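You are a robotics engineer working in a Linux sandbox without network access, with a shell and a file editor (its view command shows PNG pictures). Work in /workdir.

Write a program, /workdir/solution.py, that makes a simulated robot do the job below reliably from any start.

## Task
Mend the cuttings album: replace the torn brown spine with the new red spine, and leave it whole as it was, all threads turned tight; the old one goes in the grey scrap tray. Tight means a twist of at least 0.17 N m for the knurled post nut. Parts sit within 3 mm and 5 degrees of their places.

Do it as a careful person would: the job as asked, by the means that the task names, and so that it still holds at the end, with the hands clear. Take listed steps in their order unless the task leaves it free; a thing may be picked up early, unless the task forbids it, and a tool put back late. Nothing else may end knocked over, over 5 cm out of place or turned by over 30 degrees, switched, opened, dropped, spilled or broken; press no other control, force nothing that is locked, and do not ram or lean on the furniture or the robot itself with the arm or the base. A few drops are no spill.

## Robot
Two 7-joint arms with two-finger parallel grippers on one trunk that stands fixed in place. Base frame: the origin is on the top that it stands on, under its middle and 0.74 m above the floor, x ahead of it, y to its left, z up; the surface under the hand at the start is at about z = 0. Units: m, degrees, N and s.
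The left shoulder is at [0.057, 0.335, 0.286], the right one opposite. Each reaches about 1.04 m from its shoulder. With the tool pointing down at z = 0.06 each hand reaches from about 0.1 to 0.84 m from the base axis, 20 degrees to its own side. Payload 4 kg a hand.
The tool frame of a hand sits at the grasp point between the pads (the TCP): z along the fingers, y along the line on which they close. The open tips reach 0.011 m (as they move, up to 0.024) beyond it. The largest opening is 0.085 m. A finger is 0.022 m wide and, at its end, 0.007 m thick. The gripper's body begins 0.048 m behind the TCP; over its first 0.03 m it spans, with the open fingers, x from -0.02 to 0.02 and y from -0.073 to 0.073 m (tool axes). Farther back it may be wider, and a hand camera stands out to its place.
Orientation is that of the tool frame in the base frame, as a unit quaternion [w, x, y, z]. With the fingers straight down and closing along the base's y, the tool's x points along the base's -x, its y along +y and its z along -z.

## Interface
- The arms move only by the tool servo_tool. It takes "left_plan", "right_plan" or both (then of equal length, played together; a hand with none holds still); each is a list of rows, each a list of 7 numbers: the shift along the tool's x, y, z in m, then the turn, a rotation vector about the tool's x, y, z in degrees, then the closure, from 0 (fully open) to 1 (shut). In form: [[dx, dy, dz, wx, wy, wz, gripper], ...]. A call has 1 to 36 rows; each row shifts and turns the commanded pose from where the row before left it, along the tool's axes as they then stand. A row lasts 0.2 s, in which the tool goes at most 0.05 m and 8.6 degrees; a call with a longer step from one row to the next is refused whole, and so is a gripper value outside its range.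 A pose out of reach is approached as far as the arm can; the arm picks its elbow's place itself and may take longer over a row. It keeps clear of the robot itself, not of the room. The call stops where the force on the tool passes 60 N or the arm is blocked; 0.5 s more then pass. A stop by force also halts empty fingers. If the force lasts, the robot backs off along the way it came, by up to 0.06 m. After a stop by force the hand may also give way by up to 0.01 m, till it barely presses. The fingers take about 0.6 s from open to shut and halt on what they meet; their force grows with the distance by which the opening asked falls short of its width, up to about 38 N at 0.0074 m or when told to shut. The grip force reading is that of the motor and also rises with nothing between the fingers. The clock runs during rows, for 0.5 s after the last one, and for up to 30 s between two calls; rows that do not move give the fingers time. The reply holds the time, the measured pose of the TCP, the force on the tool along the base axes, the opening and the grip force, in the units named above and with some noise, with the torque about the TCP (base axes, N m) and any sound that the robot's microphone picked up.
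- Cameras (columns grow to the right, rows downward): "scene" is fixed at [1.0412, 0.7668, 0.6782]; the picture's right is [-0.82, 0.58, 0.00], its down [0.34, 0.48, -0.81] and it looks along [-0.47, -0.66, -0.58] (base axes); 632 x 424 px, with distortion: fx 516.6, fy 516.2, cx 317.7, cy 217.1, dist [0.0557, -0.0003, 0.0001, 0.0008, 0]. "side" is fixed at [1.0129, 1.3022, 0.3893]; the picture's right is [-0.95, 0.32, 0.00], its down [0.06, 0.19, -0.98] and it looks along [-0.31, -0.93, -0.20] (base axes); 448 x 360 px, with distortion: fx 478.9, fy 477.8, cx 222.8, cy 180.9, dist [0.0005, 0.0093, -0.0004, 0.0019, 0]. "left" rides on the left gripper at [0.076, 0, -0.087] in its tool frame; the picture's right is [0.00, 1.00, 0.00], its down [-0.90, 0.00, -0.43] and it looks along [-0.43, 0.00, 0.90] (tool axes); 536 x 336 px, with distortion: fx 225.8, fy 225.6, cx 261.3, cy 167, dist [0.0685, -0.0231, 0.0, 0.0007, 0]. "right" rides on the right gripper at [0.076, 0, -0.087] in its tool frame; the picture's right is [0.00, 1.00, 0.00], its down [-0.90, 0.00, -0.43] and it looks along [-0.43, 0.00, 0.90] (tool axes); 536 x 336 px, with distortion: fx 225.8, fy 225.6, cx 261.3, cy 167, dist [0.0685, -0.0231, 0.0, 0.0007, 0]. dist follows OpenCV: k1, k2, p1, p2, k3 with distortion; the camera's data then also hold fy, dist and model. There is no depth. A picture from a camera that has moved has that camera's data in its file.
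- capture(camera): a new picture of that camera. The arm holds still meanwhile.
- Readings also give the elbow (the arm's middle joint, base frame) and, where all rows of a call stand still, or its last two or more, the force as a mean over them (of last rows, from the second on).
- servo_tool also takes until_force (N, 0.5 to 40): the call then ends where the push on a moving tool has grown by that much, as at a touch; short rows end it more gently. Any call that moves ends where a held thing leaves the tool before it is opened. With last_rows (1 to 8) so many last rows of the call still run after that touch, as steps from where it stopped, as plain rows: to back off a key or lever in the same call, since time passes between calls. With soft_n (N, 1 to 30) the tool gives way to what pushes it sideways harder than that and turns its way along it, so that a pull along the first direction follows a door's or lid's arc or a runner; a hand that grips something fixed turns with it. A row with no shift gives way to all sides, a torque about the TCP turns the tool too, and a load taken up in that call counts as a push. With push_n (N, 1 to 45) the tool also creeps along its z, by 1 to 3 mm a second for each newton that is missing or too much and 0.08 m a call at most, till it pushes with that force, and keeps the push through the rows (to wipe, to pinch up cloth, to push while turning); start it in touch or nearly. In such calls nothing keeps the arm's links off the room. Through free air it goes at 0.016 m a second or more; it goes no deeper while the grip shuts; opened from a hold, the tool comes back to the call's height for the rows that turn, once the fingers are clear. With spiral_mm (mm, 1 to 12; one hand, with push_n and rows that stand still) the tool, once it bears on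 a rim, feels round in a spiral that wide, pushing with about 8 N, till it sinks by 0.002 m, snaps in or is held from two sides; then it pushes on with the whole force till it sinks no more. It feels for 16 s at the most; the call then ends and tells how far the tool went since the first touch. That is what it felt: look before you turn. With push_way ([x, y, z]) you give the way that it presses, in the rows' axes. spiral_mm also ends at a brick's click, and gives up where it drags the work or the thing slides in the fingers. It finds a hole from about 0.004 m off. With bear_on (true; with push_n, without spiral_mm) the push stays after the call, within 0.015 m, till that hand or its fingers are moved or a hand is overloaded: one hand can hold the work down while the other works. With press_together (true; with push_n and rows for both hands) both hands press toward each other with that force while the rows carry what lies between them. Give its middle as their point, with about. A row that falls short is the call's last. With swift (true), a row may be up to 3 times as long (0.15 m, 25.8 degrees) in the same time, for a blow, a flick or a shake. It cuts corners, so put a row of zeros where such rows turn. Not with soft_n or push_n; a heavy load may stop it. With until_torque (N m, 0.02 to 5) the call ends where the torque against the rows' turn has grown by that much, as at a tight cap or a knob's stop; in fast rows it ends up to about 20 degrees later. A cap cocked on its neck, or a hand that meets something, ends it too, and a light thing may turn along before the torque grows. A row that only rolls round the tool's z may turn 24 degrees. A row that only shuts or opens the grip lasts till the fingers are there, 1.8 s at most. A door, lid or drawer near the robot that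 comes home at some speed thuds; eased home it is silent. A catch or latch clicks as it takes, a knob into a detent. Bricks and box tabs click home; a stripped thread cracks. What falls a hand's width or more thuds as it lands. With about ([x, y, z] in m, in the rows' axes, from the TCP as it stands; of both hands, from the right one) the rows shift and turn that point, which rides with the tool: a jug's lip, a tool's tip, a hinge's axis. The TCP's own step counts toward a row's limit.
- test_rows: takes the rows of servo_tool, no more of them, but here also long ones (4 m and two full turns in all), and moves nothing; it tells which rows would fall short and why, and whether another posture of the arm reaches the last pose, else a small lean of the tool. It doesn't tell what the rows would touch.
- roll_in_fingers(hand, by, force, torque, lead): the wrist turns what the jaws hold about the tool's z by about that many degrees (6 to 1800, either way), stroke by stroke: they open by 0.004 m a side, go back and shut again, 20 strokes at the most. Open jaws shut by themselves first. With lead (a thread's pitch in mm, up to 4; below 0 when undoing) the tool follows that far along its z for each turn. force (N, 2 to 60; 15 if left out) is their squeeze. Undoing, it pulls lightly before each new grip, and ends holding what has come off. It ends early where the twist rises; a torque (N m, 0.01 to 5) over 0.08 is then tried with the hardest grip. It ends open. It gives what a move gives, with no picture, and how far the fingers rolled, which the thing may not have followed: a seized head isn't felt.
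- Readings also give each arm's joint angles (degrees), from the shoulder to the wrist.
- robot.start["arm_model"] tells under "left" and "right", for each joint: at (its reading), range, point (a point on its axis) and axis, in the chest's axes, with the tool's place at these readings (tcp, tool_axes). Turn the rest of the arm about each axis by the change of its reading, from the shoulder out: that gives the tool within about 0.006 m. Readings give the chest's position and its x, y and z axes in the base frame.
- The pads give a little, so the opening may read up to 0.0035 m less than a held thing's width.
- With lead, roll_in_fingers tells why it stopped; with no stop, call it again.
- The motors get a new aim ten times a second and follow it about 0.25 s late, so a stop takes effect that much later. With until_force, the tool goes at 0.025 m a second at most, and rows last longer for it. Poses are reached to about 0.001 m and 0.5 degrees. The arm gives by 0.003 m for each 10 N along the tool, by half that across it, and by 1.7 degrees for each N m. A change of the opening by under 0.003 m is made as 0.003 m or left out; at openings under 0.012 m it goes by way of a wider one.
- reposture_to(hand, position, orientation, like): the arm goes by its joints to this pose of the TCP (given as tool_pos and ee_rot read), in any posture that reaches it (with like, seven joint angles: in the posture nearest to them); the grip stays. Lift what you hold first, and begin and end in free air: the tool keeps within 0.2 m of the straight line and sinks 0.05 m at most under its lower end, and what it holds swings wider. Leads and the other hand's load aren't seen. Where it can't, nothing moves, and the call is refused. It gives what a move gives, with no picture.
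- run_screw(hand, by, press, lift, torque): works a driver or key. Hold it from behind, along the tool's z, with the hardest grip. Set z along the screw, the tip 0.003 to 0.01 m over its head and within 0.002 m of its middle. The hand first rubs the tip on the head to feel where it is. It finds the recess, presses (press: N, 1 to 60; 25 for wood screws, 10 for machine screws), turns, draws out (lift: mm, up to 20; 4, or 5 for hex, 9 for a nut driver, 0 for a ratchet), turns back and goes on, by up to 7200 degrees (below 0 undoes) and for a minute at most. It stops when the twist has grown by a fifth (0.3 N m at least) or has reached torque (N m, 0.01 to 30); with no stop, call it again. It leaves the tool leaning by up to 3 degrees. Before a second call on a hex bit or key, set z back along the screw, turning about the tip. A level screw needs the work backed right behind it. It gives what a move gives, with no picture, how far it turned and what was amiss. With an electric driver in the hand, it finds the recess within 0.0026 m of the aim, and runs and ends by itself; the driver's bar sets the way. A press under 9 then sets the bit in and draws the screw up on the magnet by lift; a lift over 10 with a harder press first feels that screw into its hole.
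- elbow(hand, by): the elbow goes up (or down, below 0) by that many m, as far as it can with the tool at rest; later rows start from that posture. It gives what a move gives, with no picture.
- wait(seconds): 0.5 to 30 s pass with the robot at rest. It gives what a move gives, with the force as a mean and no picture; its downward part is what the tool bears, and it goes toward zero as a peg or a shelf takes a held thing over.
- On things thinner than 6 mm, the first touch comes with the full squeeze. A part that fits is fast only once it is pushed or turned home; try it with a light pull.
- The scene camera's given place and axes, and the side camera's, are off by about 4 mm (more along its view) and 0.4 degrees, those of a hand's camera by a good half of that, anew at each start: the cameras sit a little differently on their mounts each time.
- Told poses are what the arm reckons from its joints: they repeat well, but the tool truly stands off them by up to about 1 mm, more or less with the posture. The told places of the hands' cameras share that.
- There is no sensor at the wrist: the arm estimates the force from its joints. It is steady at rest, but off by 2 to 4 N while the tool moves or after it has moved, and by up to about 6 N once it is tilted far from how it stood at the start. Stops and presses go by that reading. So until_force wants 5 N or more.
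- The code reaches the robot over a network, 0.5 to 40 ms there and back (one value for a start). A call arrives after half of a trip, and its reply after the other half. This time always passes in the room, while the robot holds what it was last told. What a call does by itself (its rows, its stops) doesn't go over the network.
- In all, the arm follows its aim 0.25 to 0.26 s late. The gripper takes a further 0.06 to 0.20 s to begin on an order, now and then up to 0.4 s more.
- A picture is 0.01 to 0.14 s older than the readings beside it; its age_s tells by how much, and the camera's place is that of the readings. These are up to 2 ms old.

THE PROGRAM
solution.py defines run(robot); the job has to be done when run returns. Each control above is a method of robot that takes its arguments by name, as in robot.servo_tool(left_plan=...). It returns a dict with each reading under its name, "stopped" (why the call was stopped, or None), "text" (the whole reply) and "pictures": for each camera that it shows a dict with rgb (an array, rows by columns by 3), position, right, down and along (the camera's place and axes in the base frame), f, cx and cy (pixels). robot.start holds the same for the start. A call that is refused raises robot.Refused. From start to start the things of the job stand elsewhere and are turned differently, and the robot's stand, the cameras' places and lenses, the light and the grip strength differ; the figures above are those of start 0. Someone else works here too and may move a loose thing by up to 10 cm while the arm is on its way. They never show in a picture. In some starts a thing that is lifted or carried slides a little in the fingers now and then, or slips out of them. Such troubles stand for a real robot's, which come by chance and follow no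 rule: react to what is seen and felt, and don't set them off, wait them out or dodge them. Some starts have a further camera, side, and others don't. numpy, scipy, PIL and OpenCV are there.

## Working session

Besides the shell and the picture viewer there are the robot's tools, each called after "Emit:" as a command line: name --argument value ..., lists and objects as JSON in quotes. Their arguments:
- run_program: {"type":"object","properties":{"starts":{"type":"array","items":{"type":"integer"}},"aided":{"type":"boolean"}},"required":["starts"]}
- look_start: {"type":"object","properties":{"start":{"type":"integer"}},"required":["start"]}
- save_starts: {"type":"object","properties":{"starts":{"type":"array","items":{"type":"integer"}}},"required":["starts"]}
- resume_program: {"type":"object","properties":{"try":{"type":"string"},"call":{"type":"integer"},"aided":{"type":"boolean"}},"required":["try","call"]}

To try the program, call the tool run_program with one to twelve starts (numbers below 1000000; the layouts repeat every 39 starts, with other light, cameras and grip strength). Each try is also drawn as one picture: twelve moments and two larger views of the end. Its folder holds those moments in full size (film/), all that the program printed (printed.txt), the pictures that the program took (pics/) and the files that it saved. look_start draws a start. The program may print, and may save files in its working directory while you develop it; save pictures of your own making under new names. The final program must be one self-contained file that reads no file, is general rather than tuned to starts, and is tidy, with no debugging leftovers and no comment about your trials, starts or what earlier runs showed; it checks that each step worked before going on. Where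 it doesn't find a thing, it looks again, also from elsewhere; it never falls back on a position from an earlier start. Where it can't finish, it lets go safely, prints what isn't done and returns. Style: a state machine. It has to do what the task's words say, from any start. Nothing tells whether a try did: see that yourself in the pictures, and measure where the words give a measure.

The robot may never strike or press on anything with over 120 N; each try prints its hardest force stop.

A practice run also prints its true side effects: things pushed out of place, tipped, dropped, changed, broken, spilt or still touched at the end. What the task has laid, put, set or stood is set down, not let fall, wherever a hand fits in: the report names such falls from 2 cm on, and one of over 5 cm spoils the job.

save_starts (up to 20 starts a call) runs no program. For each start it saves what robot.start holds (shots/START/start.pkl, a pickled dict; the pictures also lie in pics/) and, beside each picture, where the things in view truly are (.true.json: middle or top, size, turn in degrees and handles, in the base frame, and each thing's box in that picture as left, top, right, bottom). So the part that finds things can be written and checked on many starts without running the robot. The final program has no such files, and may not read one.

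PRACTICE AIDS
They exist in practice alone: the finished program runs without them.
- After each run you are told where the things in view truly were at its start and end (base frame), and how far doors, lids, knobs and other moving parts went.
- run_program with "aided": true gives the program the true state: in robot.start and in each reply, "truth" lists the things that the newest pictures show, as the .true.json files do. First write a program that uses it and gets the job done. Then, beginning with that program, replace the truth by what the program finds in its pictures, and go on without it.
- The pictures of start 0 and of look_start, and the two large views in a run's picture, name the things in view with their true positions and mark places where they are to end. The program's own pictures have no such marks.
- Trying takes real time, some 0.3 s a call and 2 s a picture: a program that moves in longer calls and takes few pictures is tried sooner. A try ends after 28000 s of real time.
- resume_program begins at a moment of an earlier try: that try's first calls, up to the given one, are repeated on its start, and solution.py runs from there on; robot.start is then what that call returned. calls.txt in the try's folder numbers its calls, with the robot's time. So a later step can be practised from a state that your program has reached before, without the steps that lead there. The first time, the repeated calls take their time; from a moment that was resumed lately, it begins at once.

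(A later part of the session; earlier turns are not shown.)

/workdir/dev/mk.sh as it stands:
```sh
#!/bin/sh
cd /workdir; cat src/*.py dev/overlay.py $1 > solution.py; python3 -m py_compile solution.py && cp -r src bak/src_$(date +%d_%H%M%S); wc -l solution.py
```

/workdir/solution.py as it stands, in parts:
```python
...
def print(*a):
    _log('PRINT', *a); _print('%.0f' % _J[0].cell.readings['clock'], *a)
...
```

```bash
cd /workdir && cat src/g_hands.py
```

```text
# ---------------------------------------------------------------- handling

CARRY = 0.072  # height of a carried part's lowest edge, a little over the posts
HOVER = 0.095  # tool height at which the finger tips clear the whole album
BACK_OFF = shift(z=-0.07)  # from a grasp to where the fingers are clear of a standing spine
NUT_START = 0.069  # height of a nut's top as it meets its thread
LEAD = 0.001  # of the posts' thread
FULL_TURN, LEAST_TURN = 1800, 1400  # degrees from a nut's start to its seat; tight much sooner, it has gone on askew


def carried(part, pose):
    """The part's pose when it is carried level over this place."""
    top = pose @ part.hold.top
    return shift(*top[:2, 3], CARRY + part.hold.height) @ spin(Z, heading(top)) @ inverse(part.hold.top)


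class Hands:
    """Picks parts up and lays them down."""

    def __init__(self, eyes):
        self.eyes, self.album, self.source = eyes, eyes.album, None
        self.blocked, self.turned = collections.defaultdict(list), dict.fromkeys(eyes.nuts, FULL_TURN)

    @property
    def arm(self):
        return self.eyes.arm

    def choices(self, part):
        """The turns, leans and offsets with which a part may be taken."""
        if part.shape is NUT:
            return itertools.product(range(0, 360, 15), [0], [0] if part.where == "seat" else [0, 0.004, -0.004])
        leans = (0, 6, -6, 12, -12, 18, -18) if part.shape.height > 0.02 else (0, 6, -6)
        if part is self.eyes.new and part.overturned:
            leans = [45]
        return itertools.product((0, 180), leans, (0, 0.02, -0.02, 0.04, -0.04, 0.06, -0.06))

    def crowding(self, part, grasp):
        """How likely the fingers are to meet something on their way down to a grasp."""
        span, tool = part.hold.span(part.roll), part.pose @ grasp
        across = np.outer((1, -1), span / 2 + np.linspace(0.002, 0.012, 5)).ravel()
        tips = apply(tool, list(itertools.product((-0.012, 0, 0.012), across, [tip_reach(span + 0.008)])))
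        count = sum(behind(tips, tool[:3, 3] + Z, other.shape, other.pose).sum() for other in self.eyes.others(part))
        tried = sum(max(0, 1 - gap(old, grasp)[0] / 0.04 - abs(wrap(2 * (heading(old) - heading(grasp)))) / 120)
                    for old in self.blocked[part])
        return 4 * np.sqrt(count) + 9 * tried

    def plan(self, part, goals, turning):
        """The arm and grasp that best suit taking a part to one of the goals, the first for choice.

        turning is 1 or -1 where the wrist needs room to do a nut up or to undo it.
        """
        if part.overturned and part is not self.eyes.old:
            goals = [part.pose]
        options = []
        for flip, lean, along in self.choices(part):
            grasp = part.grasp(flip, lean, along)
            awkward = self.crowding(part, grasp) + abs(lean) / 5 + 16 * abs(along) / part.shape.length
            for arm in self.eyes.cell.arms:
                ways = [sum(arm.strain(pose @ grasp) for pose in (goal, carried(part, goal))) + 6 * rank
                        for rank, goal in enumerate(goals)]
                cost = (min(ways) + sum(arm.strain(pose @ grasp) for pose in (part.pose, carried(part, part.pose)))
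                        + abs(turning) * abs(arm.twist(part.pose @ grasp) + 30 * turning) / 60)
                options.append((cost + awkward + 0.6 * (arm is not self.arm), arm, (flip, lean, along)))
        return min(options, key=lambda option: option[0])[1:]

    def approach(self, part, goals, turning=0):
        """Bring open fingers down round a part, after a look at it; returns the grasp."""
        eyes, sure = self.eyes, False
        for _ in range(8):
            (arm, choice), expected = self.plan(part, goals(), turning), part.pose
            eyes.use(arm)
            tool = expected @ part.grasp(*choice)
            hover = arm.nearer(at_height(tool, max(tool[2, 3] + 0.05, HOVER)))
            arm.travel(hover)
            views = [arm.look()]
            if part.carrier is self.album and not eyes.track(self.album, views):
                eyes.find(self.album)
            elif part.where != "seat" and not eyes.track(part, views) and not sure:
                eyes.find(part)
                sure = gap(expected, part.pose)[0] < 0.004  # it lies still, and merely shows badly from the grasp
            elif gap(expected, part.pose)[0] < 0.012:
                grasp, expected = part.grasp(*choice), part.pose
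                if part.where == "loose" and self.blocked[part] and self.crowding(part, grasp) > 6:
                    self.drag(part, part.grasp(choice[0], 0, 0))
                elif not self.descend(part, grasp):
                    self.blocked[part].append(grasp)
                elif part.where != "seat" or (eyes.track(self.album, [arm.look()])
                                              and gap(expected, part.pose)[0] < 0.003):
                    return grasp
                arm.move(hover, 0.01)
        raise Trouble(f"the fingers do not get down round the {part.name}")

    def drag(self, part, grasp):
        """Pull a part away from what it lies against, with the shut fingers pressed on its top."""
        arm, top = self.arm, part.pose @ part.hold.top
        self.blocked[part].clear()
        moves = [shift(*side * 0.02 * grasp[:3, 1]) for side in (1, -1)]
        moved = part.pose @ min(moves, key=lambda move: self.crowding(part, move @ grasp))
        way = (moved - part.pose)[:3, 3] * (1, 1, 0)
        tool = frame(top[:3, 3] + 0.15 * way + tip_reach(0) * Z, plumb(part.pose @ grasp)[:3, :3])
        arm.grip(0)
        arm.travel(at_height(tool, HOVER))
        arm.settle(at_height(tool, HOVER))
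        if arm.feel(shift(z=-0.005) @ tool) < 0.01:
            arm.move(shift(*way) @ arm.pose, 0.003, push_n=8)
            part.put(moved, part.carrier)
        arm.move(at_height(arm.pose, HOVER), 0.01)
        arm.grip(0.04)

    def descend(self, part, grasp):
        """Lower the open fingers to a grasp, narrowing them if they meet something; returns whether they got there."""
        arm, tool = self.arm, part.pose @ grasp
        span, across = part.hold.span(part.roll), tool[:3, 1]
        slack = part.hold.depth * 0.6 if part.overturned else 0.0015 + 0.006 * abs(across[2])
        way = unit(Z - across * across[2]) * (part.hold.depth + 0.01 + 0.03 * abs(across[2]))  # in the pads' plane
        arm.grip(span + 0.0115)
        if arm.move(shift(*way) @ tool, 0.005, until_force=12) or arm.pressing:
            return False
        arm.settle(shift(*way) @ tool)
        deeper = 0.003 * (part.roll > 0)  # closing on a steep spine wedges the fingers upwards
        if arm.feel(shift(z=-deeper) @ tool) < deeper + slack:
            return True
        arm.grip(span + 0.005)
        return arm.feel(shift(z=-deeper) @ tool, 10) < deeper + slack

    def seize(self, part, grasp):
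        """Close the fingers on a part that they stand round."""
        arm, self.source, span = self.arm, part.pose, part.hold.span(part.roll)
        squared, along = arm.pose @ inverse(grasp), unit(np.cross(arm.pose[:3, 1], Z))
        lag = (self.source - squared)[:3, 3]  # the pads centre and square the part, but move it neither along nor up
        part.put(shift(*along * (along @ lag) + Z * lag[2]) @ squared, arm, "hand")
        arm.load, part.seized = part, part.local
        arm.grip(part.hold.width - 0.008)
        if arm.opening > span + 0.0015:
            self.blocked[part].append(grasp)
            self.release(self.source, None, "lost")
            raise Trouble(f"the fingers do not close on the {part.name}")
        self.blocked[part].clear()

    def lift(self, part, grasp):
        """Take a part, raise it to carrying height and see how it sits in the fingers."""
        arm, start, where = self.arm, self.arm.pose, part.where
        self.seize(part, grasp)
        self.hoist()
        arm.move(arm.nearer(self.tool_for(carried(part, part.pose))), 0.01)
        view = arm.look()
        caught = where == "seat" and not self.eyes.track(self.album, [view]) and arm.reading("contact_force")[2] < -4.5
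        if caught or not (self.eyes.track_held(part, view) or where == "seat"):
            arm.move(shift(z=0.01) @ start, 0.01, until_force=10)
            arm.feel(start, 10)
            self.release(self.source, None, "lost")
            raise Trouble(f"the {part.name} does not come up as it should")
        if part.overturned and part.rests is not SPINE_RESTS:
            raise Trouble(f"the {part.name} has to be laid flat first")

    def hoist(self):
        """Draw the held part straight up until it clears the posts. An arm that was pressing falls short at first."""
        arm, part = self.arm, self.arm.load
        goal = shift(z=CARRY + part.hold.depth - (part.pose @ part.hold.top)[2, 3]) @ arm.pose
        for _ in range(3):
            if arm.pose[2, 3] > goal[2, 3] - 0.003 or arm.move(goal, 0.002, until_force=15):
                break
        if arm.pose[2, 3] < goal[2, 3] - 0.01 or part.shape is NUT and arm.reading("contact_force")[2] < -7:
            raise Trouble(f"the {part.name} does not come free")

    def pick(self, part, goals, turning=0):
        self.lift(part, self.approach(part, goals, turning))

    def tool_for(self, pose):
        """Where the tool has to be for the held part to be at this pose."""
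        return pose @ inverse(self.arm.load.local)

    def carry(self, pose):
        """Bring the held part to a pose, at carrying height unless it is nearly there."""
        part, goal = self.arm.load, self.arm.nearer(self.tool_for(pose))
        far = np.linalg.norm(goal[:2, 3] - self.arm.pose[:2, 3]) > 0.012
        self.arm.travel(goal, far * self.tool_for(carried(part, pose))[2, 3])

    def align(self, place, tolerance):
        """Hold the part at a place over the album, measuring both in the same picture."""
        arm, part = self.arm, self.arm.load
        ends = np.outer([1, -1], X * min(POST_X, part.shape.length / 2))
        for _ in range(5):
            self.carry(self.album.pose @ place)
            arm.settle(self.tool_for(self.album.pose @ place))
            if arm.pressing:
                raise Trouble(f"the {part.name} has caught on something")
            view = arm.look()
            self.eyes.track_held(part, view)
            seen = self.eyes.follow(self.album, view)
            miss = np.abs(apply(part.pose, ends) - apply(self.album.pose @ place, ends))[:, :2].max()
            if seen and miss < tolerance:
                return
        if not seen or miss > 0.004:
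            raise Trouble(f"the {part.name} cannot be lined up with the album")

    def lower(self, place, slack):
        """Lower the held part until it bears; returns whether that is within slack of the place."""
        goal = self.tool_for(shift(z=-0.004) @ place)
        return self.arm.feel(goal) < 0.004 + slack or self.arm.feel(goal, 11) < 0.004 + slack

    def release(self, pose, carrier, where, away=None):
        """Open the fingers on a part that lies at this pose and draw the hand away, upwards as a rule."""
        arm, part = self.arm, self.arm.load
        arm.load = None
        arm.grip(arm.opening + 0.012)
        part.put(pose, carrier, where)
        way = max(0.05, 0.11 - arm.pose[2, 3]) * Z if away is None else away
        arm.move(arm.nearer(shift(*way) @ arm.pose), 0.015)
        if away is None and tilt(arm.pose @ FINGERS_DOWN) > 10:
            arm.swing(arm.nearer(plumb(arm.pose)))

    def park(self):
        """Lay the held part in its waiting place on the album, or back where it lay if it is an overturned spine."""
        part, place = self.arm.load, self.arm.load.park
        if part.overturned and part.rests is SPINE_RESTS:
            self.carry(shift(z=0.008) @ self.source)
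            self.lower(self.source, 0.005)
            return self.release(part.pose, None, "lost")
        if part.overturned:  # held on edge, it is leant over until it will sink flat
            side = np.sign(part.pose[2, 1])
            edge = shift(0, -side * part.shape.width / 2, -part.shape.thickness)
            place = place @ edge @ spin(X, 58 * side) @ inverse(edge)
        self.align(carried(part, place), 0.003)
        self.carry(shift(z=0.008) @ self.album.pose @ place)
        if not self.lower(self.album.pose @ place, 0.005):
            raise Trouble(f"something is in the way of the {part.name}")
        self.release(self.album.pose @ part.park, self.album, "lost" if part.overturned else "park")

    def second_grip(self, spine, pose):
        """The strain, arm and grasp with which a spine that stands at this pose is best taken by its flange."""
        grasp = shift(z=-0.002) @ spine.shape.holds[0].grasp(90 - 90 * np.sign(pose[2, 0]), 45)
        ways = [(arm.strain(pose @ grasp) + arm.strain(pose @ grasp @ BACK_OFF) + (arm is not self.arm)
                 + min(arm.strain(self.album.pose @ place @ grasp) for place in (spine.park, spine.seat)), arm, grasp)
                for arm in self.eyes.cell.arms]
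        return min(ways, key=lambda way: way[0])

    def stand_up(self):
        """Stand the held, overturned spine on its end between the posts."""
        album, spine, arm = self.album, self.arm.load, self.arm
        end = np.sign(inverse(spine.local)[:3, :3] @ -Z)[0]  # the end that the hand leans towards goes up
        stands = [album.pose @ shift(0, 0.012, COVER_TOP + spine.shape.length / 2) @ spin(Z, yaw) @ spin(Y, -90 * end)
                  @ shift(*-spine.shape.centre) for yaw in range(0, 360, 10)]
        stand = min(stands, key=lambda pose: self.second_grip(spine, pose)[0]
                    + arm.strain(self.tool_for(pose)) + arm.strain(self.tool_for(pose) @ BACK_OFF))
        self.carry(shift(z=CARRY - COVER_TOP) @ stand)
        self.eyes.track_held(spine, arm.look())
        arm.settle(self.tool_for(shift(z=0.008) @ stand))
        if not self.lower(stand, 0.005):
            raise Trouble(f"the {spine.name} cannot be stood on the album")
        self.release(stand, album, "loose", arm.pose[:3, :3] @ BACK_OFF[:3, 3])

    def take_standing(self, spine):
        """Take a spine that stands on its end, from the side that belongs on top."""
        self.arm.travel(self.arm.nearer(at_height(self.arm.pose, HIGH)))
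        _, arm, grasp = self.second_grip(spine, spine.pose)
        self.eyes.use(arm)
        arm.grip(0.07)
        arm.travel(arm.nearer(spine.pose @ grasp @ BACK_OFF), HIGH)
        self.eyes.track(spine, [arm.look()])
        arm.move(spine.pose @ grasp, 0.01)
        arm.settle(spine.pose @ grasp)
        spine.hold = spine.shape.holds[0]
        self.seize(spine, grasp)
        arm.move(shift(z=CARRY - COVER_TOP) @ arm.pose, 0.01)

    def thread(self, seat):
        """Lower the held part over the posts, down to its seat."""
        part = self.arm.load
        above = at_height(seat, POST_TOP + part.shape.thickness + 0.006)
        if part.shape.height > 0.02:
            self.align(carried(part, seat), 0.003)
        for x, y in ((0, 0), *CROSS):
            self.align(above, 0.0006)
            aside = shift(0.0012 * x, 0.0012 * y)
            self.arm.settle(self.tool_for(self.album.pose @ aside @ above))
            if self.lower(self.album.pose @ aside @ seat, 0.0045):
                return
            self.hoist()
        raise Trouble(f"the {part.name} does not go over the posts")

    def take_off(self, part):
        """Move a part from the posts to its waiting place."""
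        if part.where == "park":
            return
        grasp = self.approach(part, lambda: [self.album.pose @ part.park], -(part.shape is NUT))
        if part.shape is NUT and part.where == "seat":
            self.unscrew(part)
        self.lift(part, grasp)
        self.park()
        self.eyes.confirm(part)

    def put_on(self, part):
        """Move a flat part onto the posts."""
        if part.where == "seat":
            return
        self.pick(part, lambda: [self.album.pose @ part.seat])
        self.thread(part.seat)
        self.release(self.album.pose @ part.seat, self.album, "seat")
        self.eyes.confirm(part)

    def turn_nut(self, nut, degrees, **options):
        """One run of strokes; returns why it stopped, or else leaves the tool's axis on the post for the next."""
        arm = self.arm
        rolled, stopped = arm.roll(degrees, lead=np.copysign(1000 * LEAD, degrees), **options)
        self.turned[nut] += rolled
        if "nothing" in stopped:
            nut.where = "lost"
            raise Trouble("there is no nut between the fingers")
        if not stopped:
            top = NUT_START - LEAD * np.clip(self.turned[nut], 0, LEAST_TURN) / 360
            tool = at_height(nut.pose, top) @ nut.grasp(0, 0, 0)
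            arm.settle(plumb(frame((*tool[:2, 3], min(tool[2, 3], arm.pose[2, 3])), arm.pose[:3, :3])))
        return stopped

    def unscrew(self, nut):
        """Undo a nut until it hangs in the fingers."""
        if not any("come off" in self.turn_nut(nut, -1800, force=25) for _ in range(6)):
            raise Trouble("a nut does not come off its post")
        nut.put(at_height(nut.pose, NUT_START), self.album)
        self.turned[nut] = 0

    def set_on_post(self, nut):
        """Stand the held nut on its post. Where it touches tells whether it sat in the fingers as it seemed to."""
        arm, above = self.arm, at_height(nut.seat, NUT_START + 0.007)
        for _ in range(4):
            self.align(above, 0.0006)
            arm.settle(self.tool_for(self.album.pose @ above))
            arm.feel(self.tool_for(shift(z=-0.011) @ self.album.pose @ above))
            if abs(nut.pose[2, 3] - NUT_START) > 0.003:
                nut.seized = nut.local = inverse(arm.pose) @ at_height(arm.pose @ nut.seized, NUT_START)
            elif arm.steady():
                return
            self.hoist()
        raise Trouble("a nut does not come to rest on its post")

    def screw_on(self, nut):
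        """Start a nut on its post and turn it tight."""
        if nut.where == "seat":
            self.approach(nut, lambda: [nut.pose], 1)
        else:
            self.pick(nut, lambda: [self.album.pose @ nut.seat], 1)
            if abs(nut.local[0, 3]) > 0.003:  # too far off the tool's axis to be turned
                self.park()
                self.pick(nut, lambda: [self.album.pose @ nut.seat], 1)
            self.set_on_post(nut)
            self.arm.load, self.turned[nut] = None, 0
            nut.put(self.album.pose @ nut.seat, self.album, "seat")
        stops = (self.turn_nut(nut, degrees, force=15, torque=0.35) for degrees in (300, 1800, 1800, 1800, 1800))
        if not any("rose to the torque" in stopped or "too hard" in stopped for stopped in stops):
            nut.where = "lost"
            raise Trouble("a nut does not catch its thread")
        self.arm.grip(0.04)
        self.arm.move(self.arm.nearer(shift(z=0.04) @ self.arm.pose), 0.015)
        if self.turned[nut] < LEAST_TURN:
            self.take_off(nut)
            raise Trouble("a nut went on askew")
        nut.where = "tight"
        self.eyes.confirm(nut)

    def let_go(self):
        """After trouble: lay down what is held, open the fingers and lift the hand."""
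        arm, part = self.arm, self.arm.load
        if arm.holding:
            try:
                self.hoist()
                return self.park()
            except Trouble:
                if arm.holding:
                    arm.feel(shift(z=-part.pose[2, 3]) @ arm.pose)
        if part:
            self.release(part.pose, None, "lost")
        else:
            arm.grip(max(arm.asked, min(arm.opening + 0.01, 0.04)))
            arm.move(arm.nearer(at_height(arm.pose, max(arm.pose[2, 3], 0.12))), 0.01)
```

```bash
cd /workdir && cat src/h_job.py
```

```text
# ---------------------------------------------------------------- the job

class State(enum.Enum):
    SURVEY = "finding the album, the new spine and the tray"
    UNDO_NUTS = "taking the post nuts off"
    LIFT_BAR = "taking the clamp bar off"
    LIFT_STRIP = "taking the packing strip off"
    SCRAP_OLD = "putting the brown spine in the tray"
    FIT_SPINE = "fitting the red spine"
    FIT_STRIP = "putting the packing strip back"
    FIT_BAR = "putting the clamp bar back"
    DO_UP_NUTS = "turning the post nuts tight"
    INSPECT = "checking the finished album"
    RECOVER = "clearing the hand after trouble"
    GIVE_UP = "leaving the rest undone"
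    DONE = "done"


class Job:
    """The state machine: each state does one step, checks it and names the next."""

    ATTEMPTS = 8

    def __init__(self, robot):
        self.cell = Cell(robot)
        self.eyes = Eyes(self.cell)
        self.hands = Hands(self.eyes)
        self.failed, self.failures = State.SURVEY, collections.Counter()

    def run(self):
        state = State.SURVEY
        while state is not State.DONE:
            try:
                state = getattr(self, state.name.lower())()
            except Trouble as trouble:
                print(f"Trouble while {state.value}: {trouble}.")
                if state is State.GIVE_UP:
                    return
                if state is not State.RECOVER:
                    self.failed = State.DO_UP_NUTS if state is State.INSPECT else state
                self.failures[self.failed] += 1
                state = State.RECOVER if self.failures[self.failed] <= self.ATTEMPTS else State.GIVE_UP

    def survey(self):
        eyes = self.eyes
        for arm in self.cell.arms:
            arm.untangle()
            if self.failures:
                arm.park()
        views = eyes.overview()
        eyes.sight(eyes.album, views, (0.4, 0), 0.65)
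        for arm in self.cell.arms[::-1]:
            eyes.calibrate(arm)
        views += eyes.look_over(eyes.album.footprint, (HIGH, HIGH))
        eyes.sight(eyes.new, views, eyes.album.pose[:2, 3], 0.55)
        eyes.work_area = (eyes.album.pose[:2, 3] + eyes.new.pose[:2, 3]) / 2
        eyes.sight(eyes.tray, views, eyes.work_area, WORK_RADIUS)
        return State.UNDO_NUTS

    def undo_nuts(self):
        for nut in self.eyes.nuts:
            self.hands.take_off(nut)
        return State.LIFT_BAR

    def lift_bar(self):
        self.hands.take_off(self.eyes.bar)
        return State.LIFT_STRIP

    def lift_strip(self):
        self.hands.take_off(self.eyes.strip)
        return State.SCRAP_OLD

    def scrap_old(self):
        eyes, hands, old, tray = self.eyes, self.hands, self.eyes.old, self.eyes.tray

        def places():
            level = inverse(old.hold.top)
            inside = shift(0, 0.002 - apply(level, old.shape.centre)[1], 0.004 + old.hold.height) @ level
            both = [tray.pose @ spin(Z, yaw) @ inside for yaw in (0, 180)]
            return sorted(both, key=lambda place: abs(wrap(heading(place) - heading(old.pose))))

        if old.where == "tray":
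            return State.FIT_SPINE
        eyes.find(tray)
        hands.pick(old, places)
        arm = hands.arm
        place = min(places(), key=lambda place: arm.strain(hands.tool_for(place)) + gap(place, old.pose)[1] / 60)
        place = inverse(tray.pose) @ place
        short = 0.1 * np.sign(apply(inverse(tray.pose), old.pose[:3, 3])[0])
        for _ in range(3):
            beside = [carried(old, tray.pose @ shift(short, y) @ place) for y in (0.04, -0.04)]
            hands.carry(min(beside, key=lambda pose: arm.strain(hands.tool_for(pose))))
            view, expected = arm.look(), tray.pose
            eyes.track_held(old, view)
            if eyes.follow(tray, view) and gap(expected, tray.pose)[0] < 0.012:
                break
        else:
            raise Trouble("the tray does not stay where it was seen")
        hands.carry(carried(old, tray.pose @ place))
        hands.carry(shift(z=0.03) @ tray.pose @ place)
        if not hands.lower(tray.pose @ place, 0.008):
            raise Trouble("the brown spine does not go into the tray")
        settling = np.eye(4) if old.overturned else shift(0, -0.008, -0.034) @ ON_ITS_EDGES
        hands.release(tray.pose @ place @ settling, None, "tray")
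        eyes.confirm(old)
        return State.FIT_SPINE

    def fit_spine(self):
        hands, new, album = self.hands, self.eyes.new, self.eyes.album
        if new.where == "seat":
            return State.FIT_STRIP
        if new.where == "unknown":
            self.eyes.find(new)
        parked, steep = new.where == "park", abs(new.pose[2, 1]) > 0.35
        places = [new.seat] if parked else [new.park, new.seat] if steep else [new.seat, new.park]
        if new.standing:
            hands.take_standing(new)
        else:
            hands.pick(new, lambda: [album.pose @ place for place in places])
        if new.overturned:
            hands.stand_up()
            return State.FIT_SPINE
        to_seat, to_park = (hands.arm.strain(hands.tool_for(carried(new, album.pose @ place)))
                            for place in (new.seat, new.park))
        askew = abs(new.local[2, 1]) > 0.1 or abs(new.local[2, 0]) > 0.5
        if not parked and to_park < to_seat + 10 and (askew or to_seat > to_park + 10):
            hands.park()
            return State.FIT_SPINE
        hands.thread(new.seat @ spin(X, -1.5))
        hands.release(album.pose @ new.seat, album, "seat")
        self.eyes.confirm(new)
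        return State.FIT_STRIP

    def fit_strip(self):
        self.hands.put_on(self.eyes.strip)
        return State.FIT_BAR

    def fit_bar(self):
        self.hands.put_on(self.eyes.bar)
        return State.DO_UP_NUTS

    def do_up_nuts(self):
        for nut in self.eyes.nuts:
            if nut.where != "tight":
                self.hands.screw_on(nut)
        return State.INSPECT

    def inspect(self):
        eyes = self.eyes
        eyes.find(eyes.album)
        for nut in eyes.nuts:
            eyes.confirm(nut)
        for arm in self.cell.arms:
            arm.park()
        print("The album is mended.")
        return State.DONE

    def recover(self):
        eyes = self.eyes
        if eyes.arm:
            self.hands.let_go()
            eyes.arm.untangle()
        if self.failed is not State.SURVEY and not eyes.new.standing:
            eyes.find(eyes.album)
            for part in eyes.parts:
                if part.where == "lost":
                    eyes.find(part)
        return self.failed

    def give_up(self):
        steps = list(State)
        undone = steps[steps.index(self.failed):steps.index(State.RECOVER)]
        print("Not done: " + "; ".join(step.value for step in undone) + ".")
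        if self.eyes.arm:
            self.hands.let_go()
        for arm in self.cell.arms:
            arm.park()
        return State.DONE


def run(robot):
    Job(robot).run()
```

```bash
cd /workdir && sh dev/mk.sh >/dev/null 2>&1; cat src/*.py > solution.py && python -m py_compile solution.py && wc -l solution.py && (python -m pyflakes solution.py 2>&1 | head) ; python - <<'E'
import ast,re,collections
s=open('/workdir/solution.py').read()
t=ast.parse(s)
names=collections.Counter(re.findall(r'[A-Za-z_]\w*',s))
for n in ast.walk(t):
    if isinstance(n,(ast.FunctionDef,ast.ClassDef)) and names[n.name]<2: print('def once:',n.name)
    if isinstance(n,ast.Name) and isinstance(n.ctx,ast.Store) and names[n.id]<2: print('name once:',n.id)
    if isinstance(n,ast.Attribute) and isinstance(n.ctx,ast.Store) and names[n.attr]<2: print('attr once:',n.attr)
E
grep -nE "open\(|truth|pickle|imwrite|TODO|start [0-9]|trial|debug" solution.py; md5sum solution.py; cp solution.py bak/final_candidate_1.py
```

```text
1608 solution.py
python3.13: No module named pyflakes
def once: survey
def once: undo_nuts
def once: lift_bar
def once: lift_strip
def once: scrap_old
def once: fit_spine
def once: fit_strip
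def once: fit_bar
def once: do_up_nuts
def once: inspect
def once: recover
def once: give_up
9dda287583fe4df640b28fe727eae144  solution.py
```

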